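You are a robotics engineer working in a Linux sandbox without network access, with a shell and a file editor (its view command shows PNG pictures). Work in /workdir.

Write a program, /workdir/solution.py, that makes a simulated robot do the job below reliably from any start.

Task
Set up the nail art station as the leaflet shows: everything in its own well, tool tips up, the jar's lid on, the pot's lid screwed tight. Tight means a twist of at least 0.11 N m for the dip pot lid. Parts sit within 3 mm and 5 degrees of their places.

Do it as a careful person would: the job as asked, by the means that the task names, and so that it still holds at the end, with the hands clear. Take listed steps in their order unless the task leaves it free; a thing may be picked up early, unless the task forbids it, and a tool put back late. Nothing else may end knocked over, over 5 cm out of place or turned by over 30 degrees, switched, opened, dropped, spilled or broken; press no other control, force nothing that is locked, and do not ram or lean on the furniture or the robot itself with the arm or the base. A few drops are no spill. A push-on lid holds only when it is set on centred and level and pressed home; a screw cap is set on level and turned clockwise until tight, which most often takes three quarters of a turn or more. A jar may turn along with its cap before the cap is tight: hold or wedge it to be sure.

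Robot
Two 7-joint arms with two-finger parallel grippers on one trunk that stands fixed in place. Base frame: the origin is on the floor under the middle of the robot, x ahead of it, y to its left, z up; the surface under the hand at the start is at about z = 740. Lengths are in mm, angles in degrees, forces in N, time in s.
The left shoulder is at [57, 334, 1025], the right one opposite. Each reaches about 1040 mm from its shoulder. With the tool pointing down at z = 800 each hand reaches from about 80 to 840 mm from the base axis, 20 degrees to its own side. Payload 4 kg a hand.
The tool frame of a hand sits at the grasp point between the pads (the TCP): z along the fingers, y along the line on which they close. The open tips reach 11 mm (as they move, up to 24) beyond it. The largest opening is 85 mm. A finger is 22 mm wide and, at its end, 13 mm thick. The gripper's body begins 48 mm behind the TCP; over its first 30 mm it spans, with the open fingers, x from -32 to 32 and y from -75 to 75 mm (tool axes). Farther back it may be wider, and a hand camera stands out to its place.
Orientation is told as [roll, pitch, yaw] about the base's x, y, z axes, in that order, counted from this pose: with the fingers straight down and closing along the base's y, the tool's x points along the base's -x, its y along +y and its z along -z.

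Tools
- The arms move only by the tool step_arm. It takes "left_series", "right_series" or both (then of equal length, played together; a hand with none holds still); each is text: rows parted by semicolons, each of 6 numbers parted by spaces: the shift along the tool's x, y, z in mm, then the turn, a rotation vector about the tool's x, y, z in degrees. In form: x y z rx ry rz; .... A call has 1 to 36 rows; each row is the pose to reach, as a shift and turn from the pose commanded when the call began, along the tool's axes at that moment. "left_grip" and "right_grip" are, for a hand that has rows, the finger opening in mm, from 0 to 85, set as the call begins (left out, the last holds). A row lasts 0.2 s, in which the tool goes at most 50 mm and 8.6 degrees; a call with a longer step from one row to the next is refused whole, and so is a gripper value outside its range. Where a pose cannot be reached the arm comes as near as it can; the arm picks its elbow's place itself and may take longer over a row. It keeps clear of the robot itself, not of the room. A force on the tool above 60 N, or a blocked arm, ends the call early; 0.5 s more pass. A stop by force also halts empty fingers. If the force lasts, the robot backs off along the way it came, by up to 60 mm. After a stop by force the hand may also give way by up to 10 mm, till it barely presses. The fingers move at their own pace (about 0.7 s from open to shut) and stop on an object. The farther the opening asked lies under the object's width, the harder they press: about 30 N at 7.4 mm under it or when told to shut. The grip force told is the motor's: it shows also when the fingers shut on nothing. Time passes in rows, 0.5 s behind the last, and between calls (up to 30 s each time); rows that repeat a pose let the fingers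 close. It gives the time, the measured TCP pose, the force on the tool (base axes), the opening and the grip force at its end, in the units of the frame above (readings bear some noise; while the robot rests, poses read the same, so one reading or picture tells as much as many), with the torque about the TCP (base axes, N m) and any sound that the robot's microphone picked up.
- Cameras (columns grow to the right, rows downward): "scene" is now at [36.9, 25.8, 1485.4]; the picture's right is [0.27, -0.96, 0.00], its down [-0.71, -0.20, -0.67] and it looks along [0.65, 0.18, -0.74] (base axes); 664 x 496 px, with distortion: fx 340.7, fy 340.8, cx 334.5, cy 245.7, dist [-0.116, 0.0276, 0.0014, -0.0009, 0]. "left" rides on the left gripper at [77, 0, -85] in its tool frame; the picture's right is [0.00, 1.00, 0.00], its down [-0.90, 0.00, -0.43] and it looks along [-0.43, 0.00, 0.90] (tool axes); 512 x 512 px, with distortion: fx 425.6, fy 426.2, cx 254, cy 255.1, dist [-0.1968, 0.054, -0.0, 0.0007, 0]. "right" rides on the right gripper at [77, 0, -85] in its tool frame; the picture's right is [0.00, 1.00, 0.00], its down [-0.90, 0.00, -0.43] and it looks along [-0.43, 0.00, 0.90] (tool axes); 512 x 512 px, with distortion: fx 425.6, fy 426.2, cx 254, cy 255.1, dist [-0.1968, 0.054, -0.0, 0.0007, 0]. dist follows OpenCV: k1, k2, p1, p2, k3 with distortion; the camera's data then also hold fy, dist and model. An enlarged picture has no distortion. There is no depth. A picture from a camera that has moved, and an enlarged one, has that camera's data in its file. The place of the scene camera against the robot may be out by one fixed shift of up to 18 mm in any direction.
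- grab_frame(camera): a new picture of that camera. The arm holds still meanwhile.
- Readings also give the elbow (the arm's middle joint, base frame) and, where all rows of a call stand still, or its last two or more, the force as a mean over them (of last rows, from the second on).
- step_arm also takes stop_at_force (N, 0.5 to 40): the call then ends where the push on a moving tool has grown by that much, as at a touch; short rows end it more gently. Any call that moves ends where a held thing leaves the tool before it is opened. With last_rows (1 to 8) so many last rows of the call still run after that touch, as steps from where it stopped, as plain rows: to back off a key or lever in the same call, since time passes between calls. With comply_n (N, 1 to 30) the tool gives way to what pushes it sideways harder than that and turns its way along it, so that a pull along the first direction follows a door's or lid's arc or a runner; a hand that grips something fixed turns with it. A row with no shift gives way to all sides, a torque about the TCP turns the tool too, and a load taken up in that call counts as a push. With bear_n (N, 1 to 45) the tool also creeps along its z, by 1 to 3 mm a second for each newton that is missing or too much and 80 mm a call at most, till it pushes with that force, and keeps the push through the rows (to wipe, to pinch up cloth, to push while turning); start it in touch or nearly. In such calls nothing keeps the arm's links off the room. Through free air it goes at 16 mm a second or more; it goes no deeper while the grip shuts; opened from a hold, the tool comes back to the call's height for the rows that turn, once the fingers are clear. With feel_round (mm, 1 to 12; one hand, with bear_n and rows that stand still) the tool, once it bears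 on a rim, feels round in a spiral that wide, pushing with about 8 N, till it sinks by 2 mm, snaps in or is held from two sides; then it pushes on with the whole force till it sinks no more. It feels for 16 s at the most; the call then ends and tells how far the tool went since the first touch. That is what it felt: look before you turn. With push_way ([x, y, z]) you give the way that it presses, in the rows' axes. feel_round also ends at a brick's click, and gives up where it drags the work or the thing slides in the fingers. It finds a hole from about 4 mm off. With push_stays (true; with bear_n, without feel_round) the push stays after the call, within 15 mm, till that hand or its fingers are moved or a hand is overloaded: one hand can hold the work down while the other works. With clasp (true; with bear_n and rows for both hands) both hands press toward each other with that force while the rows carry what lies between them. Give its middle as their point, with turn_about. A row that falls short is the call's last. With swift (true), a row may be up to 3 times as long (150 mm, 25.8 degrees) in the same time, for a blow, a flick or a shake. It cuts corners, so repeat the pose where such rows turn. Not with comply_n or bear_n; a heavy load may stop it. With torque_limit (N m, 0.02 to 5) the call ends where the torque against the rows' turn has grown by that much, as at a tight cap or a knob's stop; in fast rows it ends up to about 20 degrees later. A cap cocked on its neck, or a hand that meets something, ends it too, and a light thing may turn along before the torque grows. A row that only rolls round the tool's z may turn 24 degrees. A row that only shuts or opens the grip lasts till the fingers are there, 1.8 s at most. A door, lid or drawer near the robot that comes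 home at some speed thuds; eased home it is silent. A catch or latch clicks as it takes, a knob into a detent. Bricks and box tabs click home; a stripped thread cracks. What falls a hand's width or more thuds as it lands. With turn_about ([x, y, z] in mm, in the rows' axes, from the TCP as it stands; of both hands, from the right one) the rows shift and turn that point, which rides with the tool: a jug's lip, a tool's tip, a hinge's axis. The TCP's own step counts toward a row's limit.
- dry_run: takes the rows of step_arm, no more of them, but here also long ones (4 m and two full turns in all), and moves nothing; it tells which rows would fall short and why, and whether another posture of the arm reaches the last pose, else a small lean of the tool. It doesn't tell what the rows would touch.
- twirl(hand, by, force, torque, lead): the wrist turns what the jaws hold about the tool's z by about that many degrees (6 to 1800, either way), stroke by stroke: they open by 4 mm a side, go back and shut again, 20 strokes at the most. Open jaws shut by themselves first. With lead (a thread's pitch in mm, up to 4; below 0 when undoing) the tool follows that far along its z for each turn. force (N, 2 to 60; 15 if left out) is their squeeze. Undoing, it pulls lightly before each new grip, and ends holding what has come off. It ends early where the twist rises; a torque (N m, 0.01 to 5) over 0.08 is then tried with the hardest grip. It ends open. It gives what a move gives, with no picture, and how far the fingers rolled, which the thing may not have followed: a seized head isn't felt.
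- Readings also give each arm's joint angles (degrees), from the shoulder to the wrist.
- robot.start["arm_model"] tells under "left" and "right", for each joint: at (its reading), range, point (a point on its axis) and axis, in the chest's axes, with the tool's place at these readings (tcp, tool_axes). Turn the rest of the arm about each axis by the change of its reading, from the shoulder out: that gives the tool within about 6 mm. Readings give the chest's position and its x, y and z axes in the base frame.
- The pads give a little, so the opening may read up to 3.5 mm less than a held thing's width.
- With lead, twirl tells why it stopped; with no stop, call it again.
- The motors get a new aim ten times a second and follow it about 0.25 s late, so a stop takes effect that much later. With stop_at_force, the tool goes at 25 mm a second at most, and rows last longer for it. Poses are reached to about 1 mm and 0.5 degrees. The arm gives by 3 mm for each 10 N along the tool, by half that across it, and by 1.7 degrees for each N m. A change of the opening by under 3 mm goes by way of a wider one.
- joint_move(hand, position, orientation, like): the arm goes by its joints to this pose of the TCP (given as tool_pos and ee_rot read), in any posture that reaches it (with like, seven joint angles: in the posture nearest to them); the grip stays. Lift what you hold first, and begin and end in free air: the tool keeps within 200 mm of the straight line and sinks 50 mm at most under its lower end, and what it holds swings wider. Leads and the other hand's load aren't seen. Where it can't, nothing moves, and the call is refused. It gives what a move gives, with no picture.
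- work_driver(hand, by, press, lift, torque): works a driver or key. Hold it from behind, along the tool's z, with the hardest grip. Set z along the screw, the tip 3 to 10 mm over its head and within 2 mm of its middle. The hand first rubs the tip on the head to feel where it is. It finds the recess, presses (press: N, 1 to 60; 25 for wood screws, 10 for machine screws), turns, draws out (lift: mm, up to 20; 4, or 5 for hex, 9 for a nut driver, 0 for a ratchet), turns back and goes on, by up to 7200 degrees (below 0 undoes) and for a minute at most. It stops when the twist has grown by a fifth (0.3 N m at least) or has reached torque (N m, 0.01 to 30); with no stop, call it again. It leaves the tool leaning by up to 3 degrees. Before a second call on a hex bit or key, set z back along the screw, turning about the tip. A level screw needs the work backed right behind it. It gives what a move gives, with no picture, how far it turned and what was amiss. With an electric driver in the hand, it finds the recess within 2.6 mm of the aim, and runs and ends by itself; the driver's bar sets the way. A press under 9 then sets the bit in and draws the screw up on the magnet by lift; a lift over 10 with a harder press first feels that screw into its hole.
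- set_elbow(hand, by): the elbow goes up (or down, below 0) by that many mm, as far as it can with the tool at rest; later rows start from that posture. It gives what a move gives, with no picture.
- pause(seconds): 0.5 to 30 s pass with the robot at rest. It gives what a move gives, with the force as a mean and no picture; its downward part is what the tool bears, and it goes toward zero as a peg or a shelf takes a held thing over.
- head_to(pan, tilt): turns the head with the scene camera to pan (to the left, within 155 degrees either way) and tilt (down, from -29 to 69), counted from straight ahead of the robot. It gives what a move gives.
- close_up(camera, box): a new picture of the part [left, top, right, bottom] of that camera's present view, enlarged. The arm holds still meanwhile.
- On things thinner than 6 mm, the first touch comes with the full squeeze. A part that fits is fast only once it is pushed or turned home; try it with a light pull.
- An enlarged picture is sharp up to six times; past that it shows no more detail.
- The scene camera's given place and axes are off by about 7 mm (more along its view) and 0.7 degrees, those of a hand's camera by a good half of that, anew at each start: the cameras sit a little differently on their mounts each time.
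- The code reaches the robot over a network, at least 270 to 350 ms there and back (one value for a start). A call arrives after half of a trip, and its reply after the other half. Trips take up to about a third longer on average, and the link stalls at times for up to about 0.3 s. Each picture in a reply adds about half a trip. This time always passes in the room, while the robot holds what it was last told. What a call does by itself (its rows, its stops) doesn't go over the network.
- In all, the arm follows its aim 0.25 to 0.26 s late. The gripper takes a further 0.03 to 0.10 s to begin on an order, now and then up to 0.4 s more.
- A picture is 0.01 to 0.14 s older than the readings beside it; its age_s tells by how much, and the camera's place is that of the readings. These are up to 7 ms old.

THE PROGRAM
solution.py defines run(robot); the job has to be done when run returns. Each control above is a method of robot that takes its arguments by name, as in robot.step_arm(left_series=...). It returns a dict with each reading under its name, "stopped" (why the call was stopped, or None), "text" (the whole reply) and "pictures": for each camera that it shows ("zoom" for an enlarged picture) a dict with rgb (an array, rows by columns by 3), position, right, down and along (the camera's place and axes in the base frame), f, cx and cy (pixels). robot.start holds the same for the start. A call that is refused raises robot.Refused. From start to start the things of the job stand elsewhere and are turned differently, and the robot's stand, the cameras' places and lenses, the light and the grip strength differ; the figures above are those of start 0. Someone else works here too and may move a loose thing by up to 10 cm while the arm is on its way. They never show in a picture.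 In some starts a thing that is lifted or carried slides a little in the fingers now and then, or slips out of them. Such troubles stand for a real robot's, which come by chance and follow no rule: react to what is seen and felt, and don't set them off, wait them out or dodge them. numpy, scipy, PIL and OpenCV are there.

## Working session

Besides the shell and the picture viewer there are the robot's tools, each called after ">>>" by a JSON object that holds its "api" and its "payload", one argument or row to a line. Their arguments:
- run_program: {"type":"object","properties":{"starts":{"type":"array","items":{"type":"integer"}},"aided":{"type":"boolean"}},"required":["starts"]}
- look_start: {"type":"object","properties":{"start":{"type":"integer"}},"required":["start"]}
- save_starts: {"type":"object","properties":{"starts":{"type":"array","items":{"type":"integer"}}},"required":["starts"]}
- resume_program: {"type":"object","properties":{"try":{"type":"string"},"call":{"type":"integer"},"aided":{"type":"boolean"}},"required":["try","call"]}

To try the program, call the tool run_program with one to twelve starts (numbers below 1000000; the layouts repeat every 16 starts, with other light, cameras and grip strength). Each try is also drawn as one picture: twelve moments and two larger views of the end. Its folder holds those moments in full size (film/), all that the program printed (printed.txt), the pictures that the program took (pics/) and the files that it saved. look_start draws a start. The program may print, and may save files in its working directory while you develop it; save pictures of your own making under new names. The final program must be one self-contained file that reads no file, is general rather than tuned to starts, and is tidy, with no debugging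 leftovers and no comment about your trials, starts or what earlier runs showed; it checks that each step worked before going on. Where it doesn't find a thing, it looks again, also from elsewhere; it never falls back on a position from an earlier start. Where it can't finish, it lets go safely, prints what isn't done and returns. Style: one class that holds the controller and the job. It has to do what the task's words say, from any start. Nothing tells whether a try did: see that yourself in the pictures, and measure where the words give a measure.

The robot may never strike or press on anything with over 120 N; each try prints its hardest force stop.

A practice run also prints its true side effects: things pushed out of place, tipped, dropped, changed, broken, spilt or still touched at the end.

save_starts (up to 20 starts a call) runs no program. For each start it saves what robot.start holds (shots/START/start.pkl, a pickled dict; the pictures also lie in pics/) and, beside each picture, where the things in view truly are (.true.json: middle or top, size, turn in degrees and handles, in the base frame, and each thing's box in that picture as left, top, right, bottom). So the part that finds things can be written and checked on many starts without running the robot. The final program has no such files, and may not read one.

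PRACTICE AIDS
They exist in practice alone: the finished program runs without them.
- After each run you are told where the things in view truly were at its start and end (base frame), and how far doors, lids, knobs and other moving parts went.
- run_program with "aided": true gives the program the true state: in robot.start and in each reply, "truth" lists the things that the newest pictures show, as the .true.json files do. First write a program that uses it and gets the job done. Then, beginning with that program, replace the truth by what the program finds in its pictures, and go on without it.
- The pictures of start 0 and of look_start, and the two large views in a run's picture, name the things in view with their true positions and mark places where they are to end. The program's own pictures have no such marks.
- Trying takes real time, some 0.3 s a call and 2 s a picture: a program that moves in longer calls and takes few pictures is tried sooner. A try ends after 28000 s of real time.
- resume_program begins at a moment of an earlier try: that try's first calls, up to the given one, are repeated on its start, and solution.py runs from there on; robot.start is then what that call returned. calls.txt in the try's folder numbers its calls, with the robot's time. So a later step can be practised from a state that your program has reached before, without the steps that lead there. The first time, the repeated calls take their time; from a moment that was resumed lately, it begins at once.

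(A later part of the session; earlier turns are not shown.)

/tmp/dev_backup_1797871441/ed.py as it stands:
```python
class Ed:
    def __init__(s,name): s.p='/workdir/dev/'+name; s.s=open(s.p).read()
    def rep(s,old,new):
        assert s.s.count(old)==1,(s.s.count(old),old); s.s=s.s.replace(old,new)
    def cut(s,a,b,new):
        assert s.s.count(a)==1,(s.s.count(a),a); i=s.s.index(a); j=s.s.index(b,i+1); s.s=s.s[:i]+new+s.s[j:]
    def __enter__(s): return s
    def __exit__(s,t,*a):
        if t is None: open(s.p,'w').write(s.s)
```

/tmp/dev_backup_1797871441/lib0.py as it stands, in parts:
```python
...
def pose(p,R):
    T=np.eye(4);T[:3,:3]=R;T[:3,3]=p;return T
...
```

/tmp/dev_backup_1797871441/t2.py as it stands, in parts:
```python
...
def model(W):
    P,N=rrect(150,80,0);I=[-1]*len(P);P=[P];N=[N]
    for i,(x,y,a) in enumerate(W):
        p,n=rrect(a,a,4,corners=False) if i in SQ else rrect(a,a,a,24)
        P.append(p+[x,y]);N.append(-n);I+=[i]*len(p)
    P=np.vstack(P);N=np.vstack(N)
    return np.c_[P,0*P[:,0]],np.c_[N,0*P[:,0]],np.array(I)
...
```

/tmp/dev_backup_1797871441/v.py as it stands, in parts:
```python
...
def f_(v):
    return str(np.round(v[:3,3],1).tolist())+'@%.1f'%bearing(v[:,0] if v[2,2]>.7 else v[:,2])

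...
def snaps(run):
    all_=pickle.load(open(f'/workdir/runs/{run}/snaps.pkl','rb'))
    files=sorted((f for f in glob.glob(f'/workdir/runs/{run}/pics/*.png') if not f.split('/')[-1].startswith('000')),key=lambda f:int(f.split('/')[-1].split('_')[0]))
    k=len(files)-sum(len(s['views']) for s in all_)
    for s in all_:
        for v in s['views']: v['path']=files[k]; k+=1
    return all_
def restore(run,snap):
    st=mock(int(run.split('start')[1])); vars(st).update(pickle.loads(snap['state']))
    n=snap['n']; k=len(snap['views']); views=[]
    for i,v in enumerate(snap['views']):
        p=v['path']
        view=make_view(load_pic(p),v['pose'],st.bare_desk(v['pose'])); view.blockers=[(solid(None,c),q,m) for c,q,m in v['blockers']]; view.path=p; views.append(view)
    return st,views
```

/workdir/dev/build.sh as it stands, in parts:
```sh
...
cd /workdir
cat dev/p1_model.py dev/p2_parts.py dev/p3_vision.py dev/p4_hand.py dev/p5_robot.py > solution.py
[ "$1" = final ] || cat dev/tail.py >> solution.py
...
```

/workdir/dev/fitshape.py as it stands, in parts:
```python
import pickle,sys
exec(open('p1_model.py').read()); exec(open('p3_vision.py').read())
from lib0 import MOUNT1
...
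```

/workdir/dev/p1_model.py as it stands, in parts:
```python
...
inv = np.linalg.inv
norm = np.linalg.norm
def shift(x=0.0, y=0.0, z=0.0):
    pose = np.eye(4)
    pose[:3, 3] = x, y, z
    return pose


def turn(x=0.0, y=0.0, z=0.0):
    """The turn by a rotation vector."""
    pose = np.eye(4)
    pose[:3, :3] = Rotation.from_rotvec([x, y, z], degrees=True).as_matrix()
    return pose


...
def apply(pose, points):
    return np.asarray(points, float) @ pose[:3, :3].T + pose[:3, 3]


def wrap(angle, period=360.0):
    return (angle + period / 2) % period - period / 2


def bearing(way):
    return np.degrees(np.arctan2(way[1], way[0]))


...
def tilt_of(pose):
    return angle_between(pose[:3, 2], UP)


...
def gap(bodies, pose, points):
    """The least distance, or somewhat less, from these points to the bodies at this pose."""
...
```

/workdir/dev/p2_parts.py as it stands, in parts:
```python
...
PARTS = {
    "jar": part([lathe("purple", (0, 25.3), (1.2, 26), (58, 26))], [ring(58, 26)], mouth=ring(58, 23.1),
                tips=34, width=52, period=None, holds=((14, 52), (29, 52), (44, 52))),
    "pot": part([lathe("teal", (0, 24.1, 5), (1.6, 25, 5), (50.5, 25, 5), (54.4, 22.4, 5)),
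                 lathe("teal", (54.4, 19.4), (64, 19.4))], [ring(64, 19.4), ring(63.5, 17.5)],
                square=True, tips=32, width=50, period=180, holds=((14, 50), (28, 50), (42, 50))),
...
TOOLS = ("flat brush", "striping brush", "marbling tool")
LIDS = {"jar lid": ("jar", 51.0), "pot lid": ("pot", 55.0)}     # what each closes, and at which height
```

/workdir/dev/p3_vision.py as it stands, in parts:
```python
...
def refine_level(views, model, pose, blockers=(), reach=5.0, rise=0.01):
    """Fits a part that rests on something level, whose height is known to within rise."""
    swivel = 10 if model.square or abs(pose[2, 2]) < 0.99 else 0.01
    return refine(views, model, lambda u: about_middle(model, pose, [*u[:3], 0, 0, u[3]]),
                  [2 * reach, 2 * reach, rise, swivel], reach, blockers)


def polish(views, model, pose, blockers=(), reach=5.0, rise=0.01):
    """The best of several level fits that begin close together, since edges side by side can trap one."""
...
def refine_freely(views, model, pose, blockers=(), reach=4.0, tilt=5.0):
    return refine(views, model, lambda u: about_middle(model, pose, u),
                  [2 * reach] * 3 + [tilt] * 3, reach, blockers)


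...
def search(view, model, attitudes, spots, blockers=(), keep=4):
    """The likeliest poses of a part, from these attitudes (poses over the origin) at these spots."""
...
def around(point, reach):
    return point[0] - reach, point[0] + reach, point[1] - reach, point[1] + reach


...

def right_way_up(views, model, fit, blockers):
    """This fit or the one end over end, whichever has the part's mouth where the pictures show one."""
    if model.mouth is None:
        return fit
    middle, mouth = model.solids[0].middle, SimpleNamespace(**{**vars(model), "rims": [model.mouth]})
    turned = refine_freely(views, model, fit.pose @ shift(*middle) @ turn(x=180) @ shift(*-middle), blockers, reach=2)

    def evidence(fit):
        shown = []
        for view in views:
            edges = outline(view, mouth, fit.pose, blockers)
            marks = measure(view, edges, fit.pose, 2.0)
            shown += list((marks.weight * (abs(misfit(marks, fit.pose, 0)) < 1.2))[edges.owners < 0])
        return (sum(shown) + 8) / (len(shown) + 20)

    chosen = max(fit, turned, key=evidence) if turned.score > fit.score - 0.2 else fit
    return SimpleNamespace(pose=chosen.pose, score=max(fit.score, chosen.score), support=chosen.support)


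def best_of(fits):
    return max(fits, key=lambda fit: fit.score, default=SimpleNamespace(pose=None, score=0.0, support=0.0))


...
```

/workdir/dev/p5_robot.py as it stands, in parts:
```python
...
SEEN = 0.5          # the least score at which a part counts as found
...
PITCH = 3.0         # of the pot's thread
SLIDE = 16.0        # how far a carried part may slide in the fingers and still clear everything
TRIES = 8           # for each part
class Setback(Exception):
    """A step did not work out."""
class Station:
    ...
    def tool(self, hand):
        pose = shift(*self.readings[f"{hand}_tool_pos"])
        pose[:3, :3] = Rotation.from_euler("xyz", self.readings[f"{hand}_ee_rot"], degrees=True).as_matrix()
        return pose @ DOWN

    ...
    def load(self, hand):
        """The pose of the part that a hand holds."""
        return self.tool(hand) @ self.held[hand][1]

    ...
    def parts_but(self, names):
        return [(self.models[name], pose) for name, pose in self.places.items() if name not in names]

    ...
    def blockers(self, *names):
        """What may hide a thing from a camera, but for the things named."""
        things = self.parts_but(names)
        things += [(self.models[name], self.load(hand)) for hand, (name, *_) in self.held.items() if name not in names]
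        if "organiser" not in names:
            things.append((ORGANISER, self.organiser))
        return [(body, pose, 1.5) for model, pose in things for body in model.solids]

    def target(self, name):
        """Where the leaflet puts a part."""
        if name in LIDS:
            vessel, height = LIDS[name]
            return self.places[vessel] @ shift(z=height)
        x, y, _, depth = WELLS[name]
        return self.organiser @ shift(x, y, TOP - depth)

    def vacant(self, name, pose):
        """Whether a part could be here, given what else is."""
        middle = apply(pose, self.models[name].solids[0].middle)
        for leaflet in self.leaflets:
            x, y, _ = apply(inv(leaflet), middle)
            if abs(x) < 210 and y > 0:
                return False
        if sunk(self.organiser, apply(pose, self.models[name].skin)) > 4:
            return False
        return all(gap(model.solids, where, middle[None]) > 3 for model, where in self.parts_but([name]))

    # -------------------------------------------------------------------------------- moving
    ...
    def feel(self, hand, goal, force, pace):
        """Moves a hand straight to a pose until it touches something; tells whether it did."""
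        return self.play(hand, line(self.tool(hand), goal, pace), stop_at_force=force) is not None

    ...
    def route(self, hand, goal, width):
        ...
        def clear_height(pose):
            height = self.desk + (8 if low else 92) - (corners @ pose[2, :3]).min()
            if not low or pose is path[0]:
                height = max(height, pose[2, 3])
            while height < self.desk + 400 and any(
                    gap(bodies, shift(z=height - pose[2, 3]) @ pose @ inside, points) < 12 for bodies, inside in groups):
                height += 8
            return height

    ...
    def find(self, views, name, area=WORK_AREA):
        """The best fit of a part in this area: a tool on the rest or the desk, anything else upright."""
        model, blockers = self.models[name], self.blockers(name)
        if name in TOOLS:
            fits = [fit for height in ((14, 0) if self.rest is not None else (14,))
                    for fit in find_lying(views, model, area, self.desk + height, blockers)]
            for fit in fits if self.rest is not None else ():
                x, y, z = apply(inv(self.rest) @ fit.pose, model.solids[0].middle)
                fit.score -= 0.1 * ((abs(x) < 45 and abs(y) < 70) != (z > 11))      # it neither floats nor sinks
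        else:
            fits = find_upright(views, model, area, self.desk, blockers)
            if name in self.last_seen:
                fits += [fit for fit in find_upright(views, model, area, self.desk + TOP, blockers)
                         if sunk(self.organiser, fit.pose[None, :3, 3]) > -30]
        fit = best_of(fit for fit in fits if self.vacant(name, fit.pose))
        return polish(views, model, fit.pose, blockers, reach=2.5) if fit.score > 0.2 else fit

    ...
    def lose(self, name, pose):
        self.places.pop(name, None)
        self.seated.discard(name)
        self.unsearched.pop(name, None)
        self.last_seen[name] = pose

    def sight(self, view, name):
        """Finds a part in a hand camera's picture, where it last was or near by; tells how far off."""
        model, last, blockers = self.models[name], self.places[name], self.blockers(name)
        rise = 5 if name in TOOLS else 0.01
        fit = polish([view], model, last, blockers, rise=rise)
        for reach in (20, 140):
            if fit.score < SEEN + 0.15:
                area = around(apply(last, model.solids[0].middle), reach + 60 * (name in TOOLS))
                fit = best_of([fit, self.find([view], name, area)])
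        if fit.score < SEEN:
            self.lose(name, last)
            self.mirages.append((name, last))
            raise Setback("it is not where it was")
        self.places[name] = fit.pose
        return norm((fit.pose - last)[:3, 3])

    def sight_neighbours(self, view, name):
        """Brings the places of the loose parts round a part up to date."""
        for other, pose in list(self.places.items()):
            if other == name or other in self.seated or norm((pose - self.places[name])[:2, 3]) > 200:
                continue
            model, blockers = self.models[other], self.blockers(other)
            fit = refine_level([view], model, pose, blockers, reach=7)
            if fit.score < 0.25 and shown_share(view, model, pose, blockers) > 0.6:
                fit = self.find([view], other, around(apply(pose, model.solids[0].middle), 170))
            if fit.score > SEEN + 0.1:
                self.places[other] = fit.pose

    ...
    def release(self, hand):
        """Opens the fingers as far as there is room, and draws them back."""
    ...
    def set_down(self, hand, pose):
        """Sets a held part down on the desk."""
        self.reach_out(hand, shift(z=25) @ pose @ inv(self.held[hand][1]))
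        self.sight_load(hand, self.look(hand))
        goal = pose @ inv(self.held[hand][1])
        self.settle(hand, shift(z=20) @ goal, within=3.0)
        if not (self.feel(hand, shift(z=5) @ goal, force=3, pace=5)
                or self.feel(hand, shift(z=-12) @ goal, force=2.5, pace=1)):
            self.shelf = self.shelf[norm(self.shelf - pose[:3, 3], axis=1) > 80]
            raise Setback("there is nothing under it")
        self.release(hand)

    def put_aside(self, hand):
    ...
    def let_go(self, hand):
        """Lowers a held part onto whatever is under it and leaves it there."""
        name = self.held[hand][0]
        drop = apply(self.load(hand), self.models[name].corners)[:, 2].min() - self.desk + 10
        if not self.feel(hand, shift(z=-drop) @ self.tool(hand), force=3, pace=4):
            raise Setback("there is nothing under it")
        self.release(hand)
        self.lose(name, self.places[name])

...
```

```bash
cd /workdir/dev && grep -v "^   \." ../runs/016_start56/trace.txt | grep -n "marbling" | head -20 | cut -c1-200; echo; grep -v "^   \." ../runs/016_start48/trace.txt | grep "saucer" | cut -c1-200; echo; grep -v "^   \." ../runs/016_start48/trace.txt | grep "jade" | cut -c1-200; echo;  grep -v "^   \." ../runs/016_start62/trace.txt | grep "marbling" | head -30| cut -c1-200; cat v.py show.py
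```

```text
13:28 t76 r208 find marbling tool 0.62 0.70 [459.6, 307.5, 758.0]@-175.4/90.0 err[-36.2, -2.8, -0.0] true@-85.0/90
148:333 t748 r1049 choose marbling tool right [-174.0, 15.0, -0.0] cost=59.11 lean=75 back=0.00 more=20 direct=True
149:336 t759 r1060 sight marbling tool 1.71 [462.1, 309.5, 758.0]@-174.3/90.0 err[-33.5, -2.2, -0.0] true@-85.0/90
150:336 t759 r1060 choose marbling tool right [-174.3, 15.0, -0.0] cost=53.73 lean=75 back=0.00 more=20 direct=True
151:340 t764 r1066 sight marbling tool 1.31 [461.9, 308.8, 756.9]@-174.2/90.0 err[-33.8, -3.0, -1.1] true@-85.0/90
152:343 t770 r1072 closed marbling tool 7.80 err[-34.5, -3.9, -2.1] true@-84.0/90
153:345 t777 r1082 load marbling tool [-0.3, -0.4, -0.5] [0.0, 0.0, -0.1] err[0.2, 21.8, 27.1] true@-180.0/142
154:354 t794 r1099 closed marbling tool 7.70 err[0.4, 20.7, 27.7] true@-180.0/142
155:360 t806 r1117 load marbling tool [-0.4, -0.0, 0.1] [-0.1, -0.1, 0.0] err[0.3, -0.1, 33.7] true@150.0/180
157:362 t811 r1122 lower marbling tool 34.00 [0.9, -0.8]
158:366 t816 r1130 lower marbling tool 27.39 [0.7, -0.9]
159:371 t823 r1140 lower marbling tool 27.50 [-1.3, -0.2]
160:373 t826 r1147 load marbling tool [-0.4, -0.2, -0.0] [0.2, -0.1, -0.0] err[-0.4, 0.0, 27.9] true@165.0/179
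162:378 t834 r1158 lower marbling tool 27.57 [-1.0, -0.5]
163:380 t838 r1164 lower marbling tool 27.46 [-0.2, -0.4]
164:385 t844 r1176 lower marbling tool 27.37 [0.7, -0.8]
165:390 t851 r1188 lower marbling tool 27.37 [-0.8, 0.1]
166:395 t857 r1199 lower marbling tool 27.36 [-0.2, -0.1]
167:397 t860 r1204 load marbling tool [-0.2, 0.0, -0.3] [-0.0, 0.0, -0.0] err[0.2, -0.3, 28.3] true@165.0/179
169:402 t868 r1214 lower marbling tool 27.13 [0.4, -0.8]

27 t80 r239 find saucer 0.74 0.77 [597.7, -145.8, 740.0]@0.0 err[-0.3, -0.8, -0.0] true@79.0/0
156 t424 r662 choose saucer right [-105.0, 0.0, 0.0] cost=33.09 lean=0 back=0.00 more=20 direct=True
159 t436 r672 find saucer 0.53 0.91 [598.0, -145.1, 740.0]@0.0 err[-0.0, -0.1, -0.0] true@79.0/0
159 t436 r673 find saucer 0.53 0.91 [598.0, -145.1, 740.0]@-0.0 err[-0.0, -0.1, -0.0] true@79.0/0
159 t436 r673 sight saucer 0.95 [597.9, -145.1, 740.0]@0.0 err[-0.1, -0.1, -0.0] true@79.0/0
159 t436 r676 choose saucer right [124.1, 0.0, 0.0] cost=36.25 lean=0 back=0.00 more=20 direct=True
162 t447 r688 find saucer 0.62 0.77 [597.5, -144.6, 740.0]@-0.0 err[-0.5, 0.4, -0.0] true@79.0/0
162 t447 r689 find saucer 0.62 0.77 [597.5, -144.6, 740.0]@-0.0 err[-0.5, 0.4, -0.0] true@79.0/0
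162 t447 r689 sight saucer 0.65 [597.5, -144.6, 740.0]@-0.0 err[-0.5, 0.4, -0.0] true@79.0/0
166 t458 r698 closed saucer 56.10 err[0.5, 0.3, -0.0] true@79.0/0
169 t468 r714 load saucer [-0.2, 0.0, -0.5] [0.4, 0.3, 0.1] err[0.7, -0.3, 0.4] true@-22.0/0
172 t476 r722 lower saucer 4.56 [0.5, -0.1]
175 t482 r730 lower saucer 0.65 [0.1, -0.1]
178 t485 r735 in place saucer True 0.96 [-0.2, -0.4] 0.21 err[0.6, -1.2, -0.6] true@-21.0/0
178 t485 r737 choose saucer right [-96.1, 0.0, 0.0] cost=41.94 lean=0 back=0.00 more=20 direct=True
180 t490 r742 find saucer 0.00 0.00 None 
180 t490 r742 find saucer 0.02 0.16 [383.4, -103.2, 740.0]@-0.0 err[-114.6, -104.2, -27.0] true@-21.0/0
180 t490 r742 SETBACK saucer it is not where it was @sight<sight<pick<true_up
186 t508 r767 find saucer 0.43 0.47 [500.5, 2.0, 774.0]@0.0 err[2.5, 1.0, 7.0] true@-21.0/0
186 t508 r790 round saucer [498.6, -0.2] False None [[498.0, 1.0, 776.0], 0]
191 t542 r849 find saucer 0.62 0.84 [493.4, 0.6, 774.0]@0.0 err[-4.6, -0.4, 7.0] true@-21.0/0
197 t592 r893 find saucer 0.43 0.42 [496.1, 3.4, 774.0]@-0.0 err[-1.9, 2.4, 7.0] true@-21.0/0
197 t592 r915 round saucer [498.6, -0.2] False None [[498.0, 1.0, 776.0], 0]
204 t642 r953 find saucer 0.42 0.49 [499.2, -0.6, 774.0]@-0.0 err[1.2, -1.6, 7.0] true@-21.0/0
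204 t642 r977 round saucer [570.0, 30.0] True [498.0, 0.5, 767.8]@90.3 err[0.0, -0.5, 0.8] true@-21.0/0
204 t642 r979 choose saucer left [60.3, -0.0, -0.0] cost=47.62 lean=0 back=0.00 more=20 direct=True
206 t677 r1004 find saucer 0.36 0.61 [497.6, -2.4, 774.0]@-0.0 err[-0.4, -3.4, 7.0] true@-21.0/0
206 t677 r1006 find saucer 0.36 0.61 [497.5, -2.4, 774.0]@-0.0 err[-0.5, -3.4, 7.0] true@-21.0/0
206 t677 r1006 sight saucer 3.07 [498.1, -2.5, 767.8]@90.3 err[0.1, -3.5, 0.8] true@-21.0/0
206 t677 r1009 choose saucer left [174.1, 0.0, -0.0] cost=39.70 lean=0 back=0.00 more=20 direct=True
209 t690 r1020 sight saucer 3.49 [497.8, 1.0, 767.8]@-20.9 err[-0.2, -0.0, 0.8] true@-21.0/0
213 t696 r1027 closed saucer 53.90 err[-0.1, 0.6, 0.8] true@-21.0/0
215 t701 r1036 load saucer [-0.2, 0.4, 0.2] [-0.0, 0.0, 0.1] err[-0.9, 0.7, 0.4] true@-100.0/1
219 t710 r1049 lower saucer 0.46 [0.1, -0.3]
222 t714 r1055 in place saucer True 0.96 [0.1, -0.6] -0.01 err[-1.0, 0.0, -0.2] true@-101.0/0
423 t1147 r1576 in place saucer True 0.86 [0.2, -0.7] -0.06 err[-0.1, -0.5, 0.6] true@-101.0/0
443 t1198 r1634 in place saucer True 0.86 [0.2, -0.6] -0.06 err[0.1, 0.5, 0.6] true@-101.0/0

27 t80 r172 find jade 0.92 0.93 [462.8, -186.3, 740.0]@38.3 err[-0.2, -0.3, -0.0] true@-52.0/0
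191 t542 r819 find jade 0.90 0.92 [462.8, -186.3, 740.0]@38.9 err[-0.2, -0.3, -0.0] true@-52.0/0
246 t760 r1113 choose jade right [-142.3, 0.0, 0.0] cost=4.90 lean=0 back=0.00 more=20 direct=True
249 t769 r1122 sight jade 1.26 [462.8, -185.4, 740.0]@37.8 err[-0.2, 0.6, -0.0] true@-52.0/0
249 t769 r1123 choose jade right [-142.2, 0.0, 0.0] cost=1.76 lean=0 back=0.00 more=20 direct=True
252 t774 r1128 sight jade 0.57 [462.7, -186.0, 740.0]@38.0 err[-0.3, 0.0, -0.0] true@-52.0/0
255 t780 r1134 closed jade 20.50 err[-1.0, -0.7, -0.0] true@-52.0/1
257 t786 r1147 load jade [2.7, 0.6, 27.8] [-0.1, 0.2, 0.1] err[0.5, -0.4, 0.7] true@-11.0/1
261 t799 r1164 lower jade 1.17 [-0.4, 0.4]
264 t802 r1169 in place jade True 0.87 [0.2, -0.5] -1.53 err[-0.7, -1.2, -0.8] true@-11.0/0
423 t1147 r1578 in place jade True 0.82 [0.4, -0.2] -1.39 err[0.2, -0.9, 0.9] true@-11.0/0
443 t1198 r1635 in place jade True 0.78 [0.4, 0.2] -1.36 err[0.5, 0.3, 0.8] true@-11.0/0

25 t72 r213 find marbling tool 0.69 0.74 [479.8, 412.9, 758.0]@1.4/90.0 err[0.7, 0.5, -0.0] true@-88.0/90
360 t834 r1181 choose marbling tool left [-178.1, 0.0, 0.0] cost=13.03 lean=-90 back=0.00 more=20 direct=False
362 t838 r1187 sight marbling tool 0.73 [479.1, 412.5, 757.3]@1.8/90.0 err[0.1, 0.6, -0.7] true@-88.0/90
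362 t838 r1187 choose marbling tool left [-178.2, 0.0, 0.0] cost=9.09 lean=-90 back=0.00 more=20 direct=False
365 t843 r1192 sight marbling tool 0.97 [478.4, 412.3, 757.8]@1.8/90.0 err[-0.7, 0.5, -0.2] true@-88.0/90
369 t849 r1198 closed marbling tool 7.50 err[-0.6, -0.6, -0.2] true@-88.0/90
372 t859 r1214 load marbling tool [0.3, 0.2, -0.3] [-0.0, -0.1, 0.0] err[-1.2, 0.1, 0.2] true@-120.0/90
377 t868 r1221 choose marbling tool right [150.0, -0.0, -0.3] cost=35.63 lean=-90 back=5.67 more=20 direct=True
380 t877 r1231 sight marbling tool 0.83 [517.5, -77.4, 743.9]@-30.1/90.0 err[-0.5, -0.0, -0.1] true@-120.0/90
380 t877 r1231 choose marbling tool right [149.9, -0.0, -0.3] cost=32.01 lean=-90 back=5.68 more=20 direct=True
383 t882 r1236 sight marbling tool 0.84 [517.1, -78.1, 744.2]@-29.8/90.0 err[-0.7, -0.4, 0.2] true@-120.0/90
386 t886 r1241 closed marbling tool 8.00 err[0.2, 0.3, 0.2] true@-120.0/90
388 t892 r1251 load marbling tool [0.1, 0.2, -0.4] [-0.0, -0.2, 0.0] err[0.5, 0.0, -0.0] true@0.0/45
393 t904 r1265 closed marbling tool 8.10 err[0.5, 0.1, -0.4] true@0.0/45
399 t917 r1285 load marbling tool [-0.4, 0.2, -0.8] [0.1, 0.1, -0.0] err[-0.0, -0.1, -0.0] true@-61.0/0
402 t926 r1297 lower marbling tool 1.11 [-0.9, -0.2]
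405 t929 r1302 in place marbling tool False 0.33 [-1.5, -0.3] 0.00 err[-2.6, 1.2, 0.7] true@-61.0/3
405 t929 r1302 SETBACK marbling tool the marbling tool does not sit in its place @check<put_away
405 t929 r1304 choose marbling tool left [120.1, 14.9, 0.3] cost=19.86 lean=-15 back=0.00 more=20 direct=True
407 t933 r1309 find marbling tool 0.00 0.00 None 
407 t933 r1309 find marbling tool 0.00 0.00 None 
407 t933 r1309 SETBACK marbling tool it is not where it was @sight<sight<pick<put_away
413 t951 r1327 find marbling tool 0.00 0.00 None 
413 t951 r1341 round marbling tool [642.3, 100.2] False None [[645.0, 99.0, 813.0], 3]
418 t972 r1363 find marbling tool 0.37 0.54 [691.3, 105.9, 744.0]@8.2/90.0 err[112.6, 16.6, -69.0] true@-61.0/3
424 t996 r1384 find marbling tool 0.00 0.00 None 
424 t996 r1397 round marbling tool [642.3, 100.2] False None [[645.0, 99.0, 813.0], 3]
430 t1028 r1422 find marbling tool 0.00 0.00 None 
430 t1028 r1425 round marbling tool [570.0, 30.0] False None [[645.0, 99.0, 813.0], 3]
430 t1028 r1425 round marbling tool [770.0, 30.0] False None [[645.0, 99.0, 813.0], 3]
import pickle,time,json,sys
for f in ('p1_model','p2_parts','p3_vision','p4_hand','p5_robot'):
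    exec(compile(open('/workdir/dev/%s.py'%f).read(),'/workdir/dev/%s.py'%f,'exec'))
NAMES={'wipes jar':'jar','dip pot':'pot','wipes jar lid':'jar lid','dip pot lid':'pot lid','mixing saucer':'saucer','cocoa polish bottle':'cocoa','jade polish bottle':'jade','ivory polish bottle':'ivory','amber polish bottle':'amber','flat brush':'flat brush','striping brush':'striping brush','marbling tool':'marbling tool','desk organiser':'organiser'}
def true_poses(truth):
    out={}
    for t in truth:
        n=NAMES.get(t['name'])
        if n is None: continue
        h=t['size'][2]
        if t['tilt']>80 and n in PARTS and n in TOOLS:
            out[n]=shift(*t['centre'])@turn(z=t['yaw']+90)@turn(y=90)@shift(z=-h/2)
        else: out[n]=shift(*t['centre'])@turn(z=t['yaw'])@shift(z=-h/2)
    return out
def draw(img,view,model,pose,col=(0,255,0),blockers=()):
    e=outline(view,model,pose,blockers)
    for p in project(view,apply(pose,e.points)):
        if 0<=p[0]<img.shape[1] and 0<=p[1]<img.shape[0]: img[int(round(min(p[1],img.shape[0]-1))),int(round(min(p[0],img.shape[1]-1)))]=col
def model_of(n): return ORGANISER if n=='organiser' else PARTS[n]
def mock(s):
    return Station(SimpleNamespace(Refused=KeyError,start=pickle.load(open(f'/workdir/shots/{s%16}/start.pkl','rb'))))
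def f_(v):
    return str(np.round(v[:3,3],1).tolist())+'@%.1f'%bearing(v[:,0] if v[2,2]>.7 else v[:,2])

from PIL import Image
import glob
def load_pic(path):
    j=json.load(open(path[:-4]+'.json')); j['rgb']=np.array(Image.open(path).convert('RGB')); return j
def snaps(run):
    all_=pickle.load(open(f'/workdir/runs/{run}/snaps.pkl','rb'))
    files=sorted((f for f in glob.glob(f'/workdir/runs/{run}/pics/*.png') if not f.split('/')[-1].startswith('000')),key=lambda f:int(f.split('/')[-1].split('_')[0]))
    k=len(files)-sum(len(s['views']) for s in all_)
    for s in all_:
        for v in s['views']: v['path']=files[k]; k+=1
    return all_
def restore(run,snap):
    st=mock(int(run.split('start')[1])); vars(st).update(pickle.loads(snap['state']))
    n=snap['n']; k=len(snap['views']); views=[]
    for i,v in enumerate(snap['views']):
        p=v['path']
        view=make_view(load_pic(p),v['pose'],st.bare_desk(v['pose'])); view.blockers=[(solid(None,c),q,m) for c,q,m in v['blockers']]; view.path=p; views.append(view)
    return st,views
# show.py run n,n,... [name ...]: pictures with model outlines
exec(open('/workdir/dev/v.py').read())
ims=[]
for arg in sys.argv[1:]:
    run,ns=arg.split(':'); ns=[int(n) for n in ns.split(',')]
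    for s in snaps(run):
        if s['n'] in ns:
            st,vs=restore(run,s)
            for v in vs:
                im=load_pic(v.path)['rgb'].copy()
                if st.organiser is not None:
                    draw(im,v,ORGANISER,st.organiser,(0,255,255),st.blockers('organiser'))
                    for n,p in st.places.items(): draw(im,v,PARTS[n],p,(0,255,0),st.blockers(n))
                    for h,(n,*_) in st.held.items(): draw(im,v,PARTS[n],st.load(h),(255,255,0),st.blockers(n))
                cv2.putText(im,'%s:%d'%(run,s['n']),(3,14),0,0.5,(255,255,0),1); c=np.zeros((512,max(512,im.shape[1]),3),np.uint8); c[:im.shape[0],:im.shape[1]]=im[:512]; ims.append(c)
W=max(i.shape[1] for i in ims); ims=[np.pad(i,((0,0),(0,W-i.shape[1]),(0,0))) for i in ims]
k=3 if len(ims)!=4 else 2
while len(ims)%k and len(ims)>k: ims.append(0*ims[0])
Image.fromarray(np.vstack([np.hstack(ims[i:i+k]) for i in range(0,len(ims),k)])).save('/tmp/a.png')
```

```bash
cd /workdir/dev && python show.py 016_start56:28,336,340 016_start48:159,178 && python -c "
from PIL import Image; print(Image.open('/tmp/a.png').size)"
```

```text
(1536, 1024)
```

View /tmp/a.png

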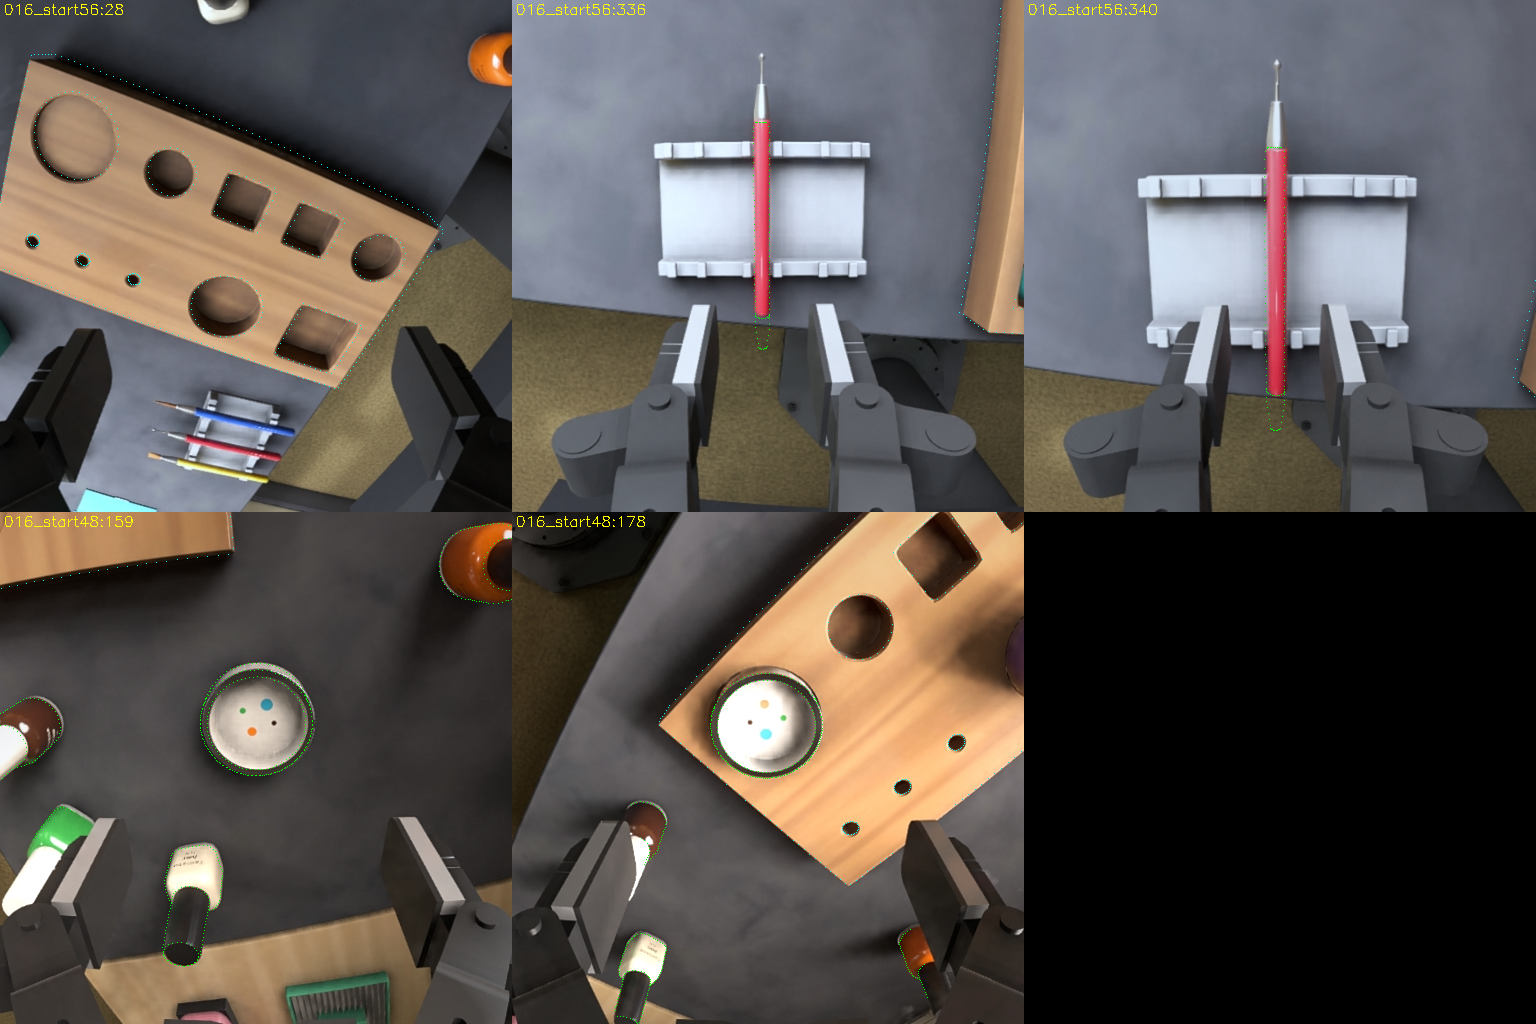

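```bash
cd /workdir/dev && grep -h "in place \(flat\|strip\|marb\)" ../runs/01[456]_start*/trace.txt | sed -E 's/.*in place (\w+).*true@[-0-9.]+\/([0-9]+)/\1 \2/' | sort | uniq -c; ls ../runs/016_start62/; cat > t20.py <<'EOF'
exec(open('/workdir/dev/v.py').read())
import re
for run in ['016_start%d'%s for s in (56,62,48,9,37,39,44,45)]:
    L=[l for l in open(f'/workdir/runs/{run}/trace.txt') if re.search(r' sight (flat|strip|marb)',l)]
    ns={int(l.split()[0]):[t for t in TOOLS if t in l][0] for l in L}
    out=[]
    for s in snaps(run):
        if s['n'] in ns:
            st,vs=restore(run,s); name=ns[s['n']]; m=PARTS[name]; b=st.blockers(name); last=st.places.get(name)
            if last is None: continue
            a=polish(vs,m,last,b,rise=5)
            c=polish(vs,m,a.pose@shift(z=50)@turn(x=180)@shift(z=-50),b,reach=3,rise=5)
            out.append('%s %.2f/%.2f v %.2f/%.2f'%(name[:2],a.score,a.support,c.score,c.support))
    print(run,*out,sep=' | ')
EOF
python t20.py
```

```text
     36 flat 0
      1 flat 2
     33 marbling 0
      1 marbling 3
     36 striping 0
calls.txt
film
film.png
moves.pkl
pics
printed.txt
snaps.pkl
solution.py
trace.txt
016_start56 | fl 0.79/0.90 v 0.63/0.76 | fl 0.81/0.92 v 0.63/0.75 | fl 0.78/0.66 v 0.65/0.66 | fl 0.92/0.88 v 0.69/0.74 | st 0.81/0.77 v 0.64/0.62 | st 0.87/0.88 v 0.69/0.72 | ma 0.67/0.72 v 0.87/0.86 | ma 0.68/0.70 v 0.87/0.86
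016_start62 | fl 0.80/0.88 v 0.72/0.83 | fl 0.76/0.82 v 0.69/0.72 | fl 0.83/0.78 v 0.63/0.65 | fl 0.92/0.91 v 0.71/0.77 | st 0.74/0.73 v 0.70/0.74 | st 0.76/0.82 v 0.69/0.71 | st 0.69/0.56 v 0.52/0.40 | st 0.86/0.77 v 0.65/0.63 | ma 0.81/0.87 v 0.75/0.83 | ma 0.78/0.88 v 0.71/0.76 | ma 0.73/0.62 v 0.57/0.49 | ma 0.88/0.86 v 0.69/0.72
016_start48 | fl 0.54/0.75 v 0.50/0.62 | fl 0.67/0.76 v 0.54/0.55 | st 0.75/0.76 v 0.66/0.66 | st 0.80/0.87 v 0.71/0.75 | ma 0.76/0.82 v 0.66/0.71 | ma 0.76/0.84 v 0.66/0.67
016_start9 | fl 0.86/0.88 v 0.72/0.78 | fl 0.83/0.79 v 0.68/0.69 | st 0.80/0.72 v 0.65/0.63 | st 0.86/0.84 v 0.69/0.71 | ma 0.86/0.86 v 0.69/0.72 | ma 0.86/0.86 v 0.69/0.73
016_start37 | fl 0.73/0.62 v 0.62/0.63 | fl 0.81/0.74 v 0.63/0.61 | st 0.77/0.68 v 0.63/0.59 | st 0.84/0.78 v 0.67/0.67 | ma 0.76/0.67 v 0.64/0.61 | ma 0.80/0.73 v 0.66/0.66
016_start39 | fl 0.78/0.87 v 0.72/0.79 | fl 0.87/0.92 v 0.71/0.79 | st 0.79/0.81 v 0.67/0.66 | st 0.82/0.90 v 0.69/0.76 | ma 0.80/0.89 v 0.72/0.77 | ma 0.82/0.88 v 0.72/0.78
016_start44 | fl 0.90/0.94 v 0.72/0.79 | fl 0.94/0.95 v 0.72/0.79 | st 0.89/0.89 v 0.69/0.71 | st 0.95/0.94 v 0.70/0.76 | ma 0.93/0.96 v 0.72/0.78 | ma 0.95/0.97 v 0.72/0.78
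016_start45 | fl 0.83/0.80 v 0.70/0.74 | fl 0.86/0.82 v 0.70/0.76 | st 0.78/0.71 v 0.63/0.59 | st 0.84/0.78 v 0.67/0.66 | ma 0.84/0.82 v 0.72/0.77 | ma 0.89/0.91 v 0.72/0.77
```

```bash
cd /workdir/dev && cat > /tmp/e3.py <<'EOF'
exec(open('/workdir/dev/ed.py').read())
with Ed('p3_vision.py') as e:
    e.rep('''def right_way_up(''','''def end_over_end(model, pose):
    middle = model.solids[0].middle
    return pose @ shift(*middle) @ turn(x=180) @ shift(*-middle)


def right_way_up(''')
    e.rep('''    middle, mouth = model.solids[0].middle, SimpleNamespace(**{**vars(model), "rims": [model.mouth]})
    turned = refine_freely(views, model, fit.pose @ shift(*middle) @ turn(x=180) @ shift(*-middle), blockers, reach=2)
''','''    mouth = SimpleNamespace(**{**vars(model), "rims": [model.mouth]})
    turned = refine_freely(views, model, end_over_end(model, fit.pose), blockers, reach=2)
''')
    e.rep('''def best_of(''','''def merit_of(fit):
    """A fit's score, or more if its edges leave no doubt though its colours are poor."""
    return max(fit.score, min(fit.support - 0.2, 2 * fit.score))


def best_of(''')
with Ed('p5_robot.py') as e:
    e.rep("SLIDE = 16.0 ","SLIDE = 22.0 ")
    e.rep("(8 if low else 92)","(2 if low else 86)")
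    e.cut('''        rise = 5 if name in TOOLS else 0.01
''','''    def sight_neighbours''','''        fit = polish([view], model, last, blockers, rise=5 if name in TOOLS else 0.01)
        if name in TOOLS and tilt_of(last) < 45:
            fit = best_of([fit, refine_freely([view], model, last, blockers)])
        for reach in (20, 140):
            if merit_of(fit) < SEEN + 0.15:
                area = around(apply(last, model.solids[0].middle), reach + 60 * (name in TOOLS))
                fit = max(fit, self.find([view], name, area), key=merit_of)
        if merit_of(fit) < SEEN:
            self.lose(name, last)
            self.mirages.append((name, last))
            raise Setback("it is not where it was")
        if name not in TOOLS:       # its outline does not tell which way it faces
            by = bearing((inv(fit.pose) @ last)[:, 0])
            fit.pose = fit.pose @ turn(z=by - wrap(by, 90) * model.square)
        elif tilt_of(fit.pose) > 45:
            fit = best_of([fit, polish([view], model, end_over_end(model, fit.pose), blockers, reach=3, rise=5)])
        self.places[name] = fit.pose
        return norm((fit.pose - last)[:3, 3])

''')
    e.rep('''        fit = best_of(fit for fit in fits if self.vacant(name, fit.pose))
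''','''        if name in self.last_seen and (name not in LIDS or LIDS[name][0] in self.places):
            fits.append(refine_level(views, model, self.target(name), blockers))
        fit = best_of(fit for fit in fits if self.vacant(name, fit.pose))
''')
    e.rep('''        return all(gap(model.solids, where, middle[None]) > 3 for model, where in self.parts_but([name]))
''','''        others = self.parts_but([name, LIDS[name][0]] if name in LIDS else [name])
        return all(gap(model.solids, where, middle[None]) > 3 for model, where in others)
''')
    e.rep('''        if not (self.feel(hand, shift(z=5) @ goal, force=3, pace=5)
                or self.feel(hand, shift(z=-12) @ goal, force=2.5, pace=1)):
            self.shelf = self.shelf[norm(self.shelf - pose[:3, 3], axis=1) > 80]
            raise Setback("there is nothing under it")
        self.release(hand)
''','''        touched = (self.feel(hand, shift(z=5) @ goal, force=3, pace=5)
                   or self.feel(hand, shift(z=-12) @ goal, force=2.5, pace=1))
        if not touched and self.held[hand][0] not in TOOLS:     # a tool swings in the fingers before it bears
            self.shelf = self.shelf[norm(self.shelf - pose[:3, 3], axis=1) > 80]
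            raise Setback("there is nothing under it")
        self.release(hand)
''')
    e.rep('''        if not self.feel(hand, shift(z=-drop) @ self.tool(hand), force=3, pace=4):
            raise''','''        touched = self.feel(hand, shift(z=-drop) @ self.tool(hand), force=3, pace=4)
        if not touched and not (norm(self.ground - self.load(hand)[:3, 3], axis=1) < 40).any():
            raise''')
EOF
python /tmp/e3.py; cat > t21.py <<'EOF'
exec(open('/workdir/dev/v.py').read())
for run,n,name in [('016_start56',336,'marbling tool'),('016_start62',407,'marbling tool'),('016_start48',162,'saucer'),('016_start48',180,'saucer'),('016_start37',129,'saucer')]:
    for s in snaps(run):
        if s['n']==n:
            st,vs=restore(run,s); last=st.places[name]
            a=polish(vs,PARTS[name],last,st.blockers(name))
            try: d=st.sight(vs[0],name); print(run,n,'%.2f %.2f'%(a.score,a.support),round(d,1),f_(last),f_(st.places[name]),tilt_of(st.places[name]).round(1),s['truth'][name]['centre'],s['truth'][name]['yaw'])
            except Setback as e: print(run,n,a.score,a.support,e)
EOF
python t21.py;  python show.py 016_start62:405,407 016_start48:180,206
```

```text
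016_start56 336 0.67 0.71 98.8 [460.4, 309.6, 758.0]@-174.0 [362.1, 299.5, 757.9]@5.7 90.0 [429.0, 305.0, 758.0] -85.0
016_start62 407 0.12213354958664437 0.728876103327486 it is not where it was
016_start48 162 0.61 0.76 0.6 [597.9, -145.1, 740.0]@79.1 [597.5, -144.6, 740.0]@79.1 0.0 [598.0, -145.0, 749.0] 79.0
016_start48 180 0.02345696247897343 0.9001576051543281 it is not where it was
016_start37 129 0.06 0.06 50.2 [535.1, -171.8, 739.9]@104.4 [530.0, -221.7, 739.9]@104.4 0.0 [531.0, -222.0, 749.0] 113.0
```

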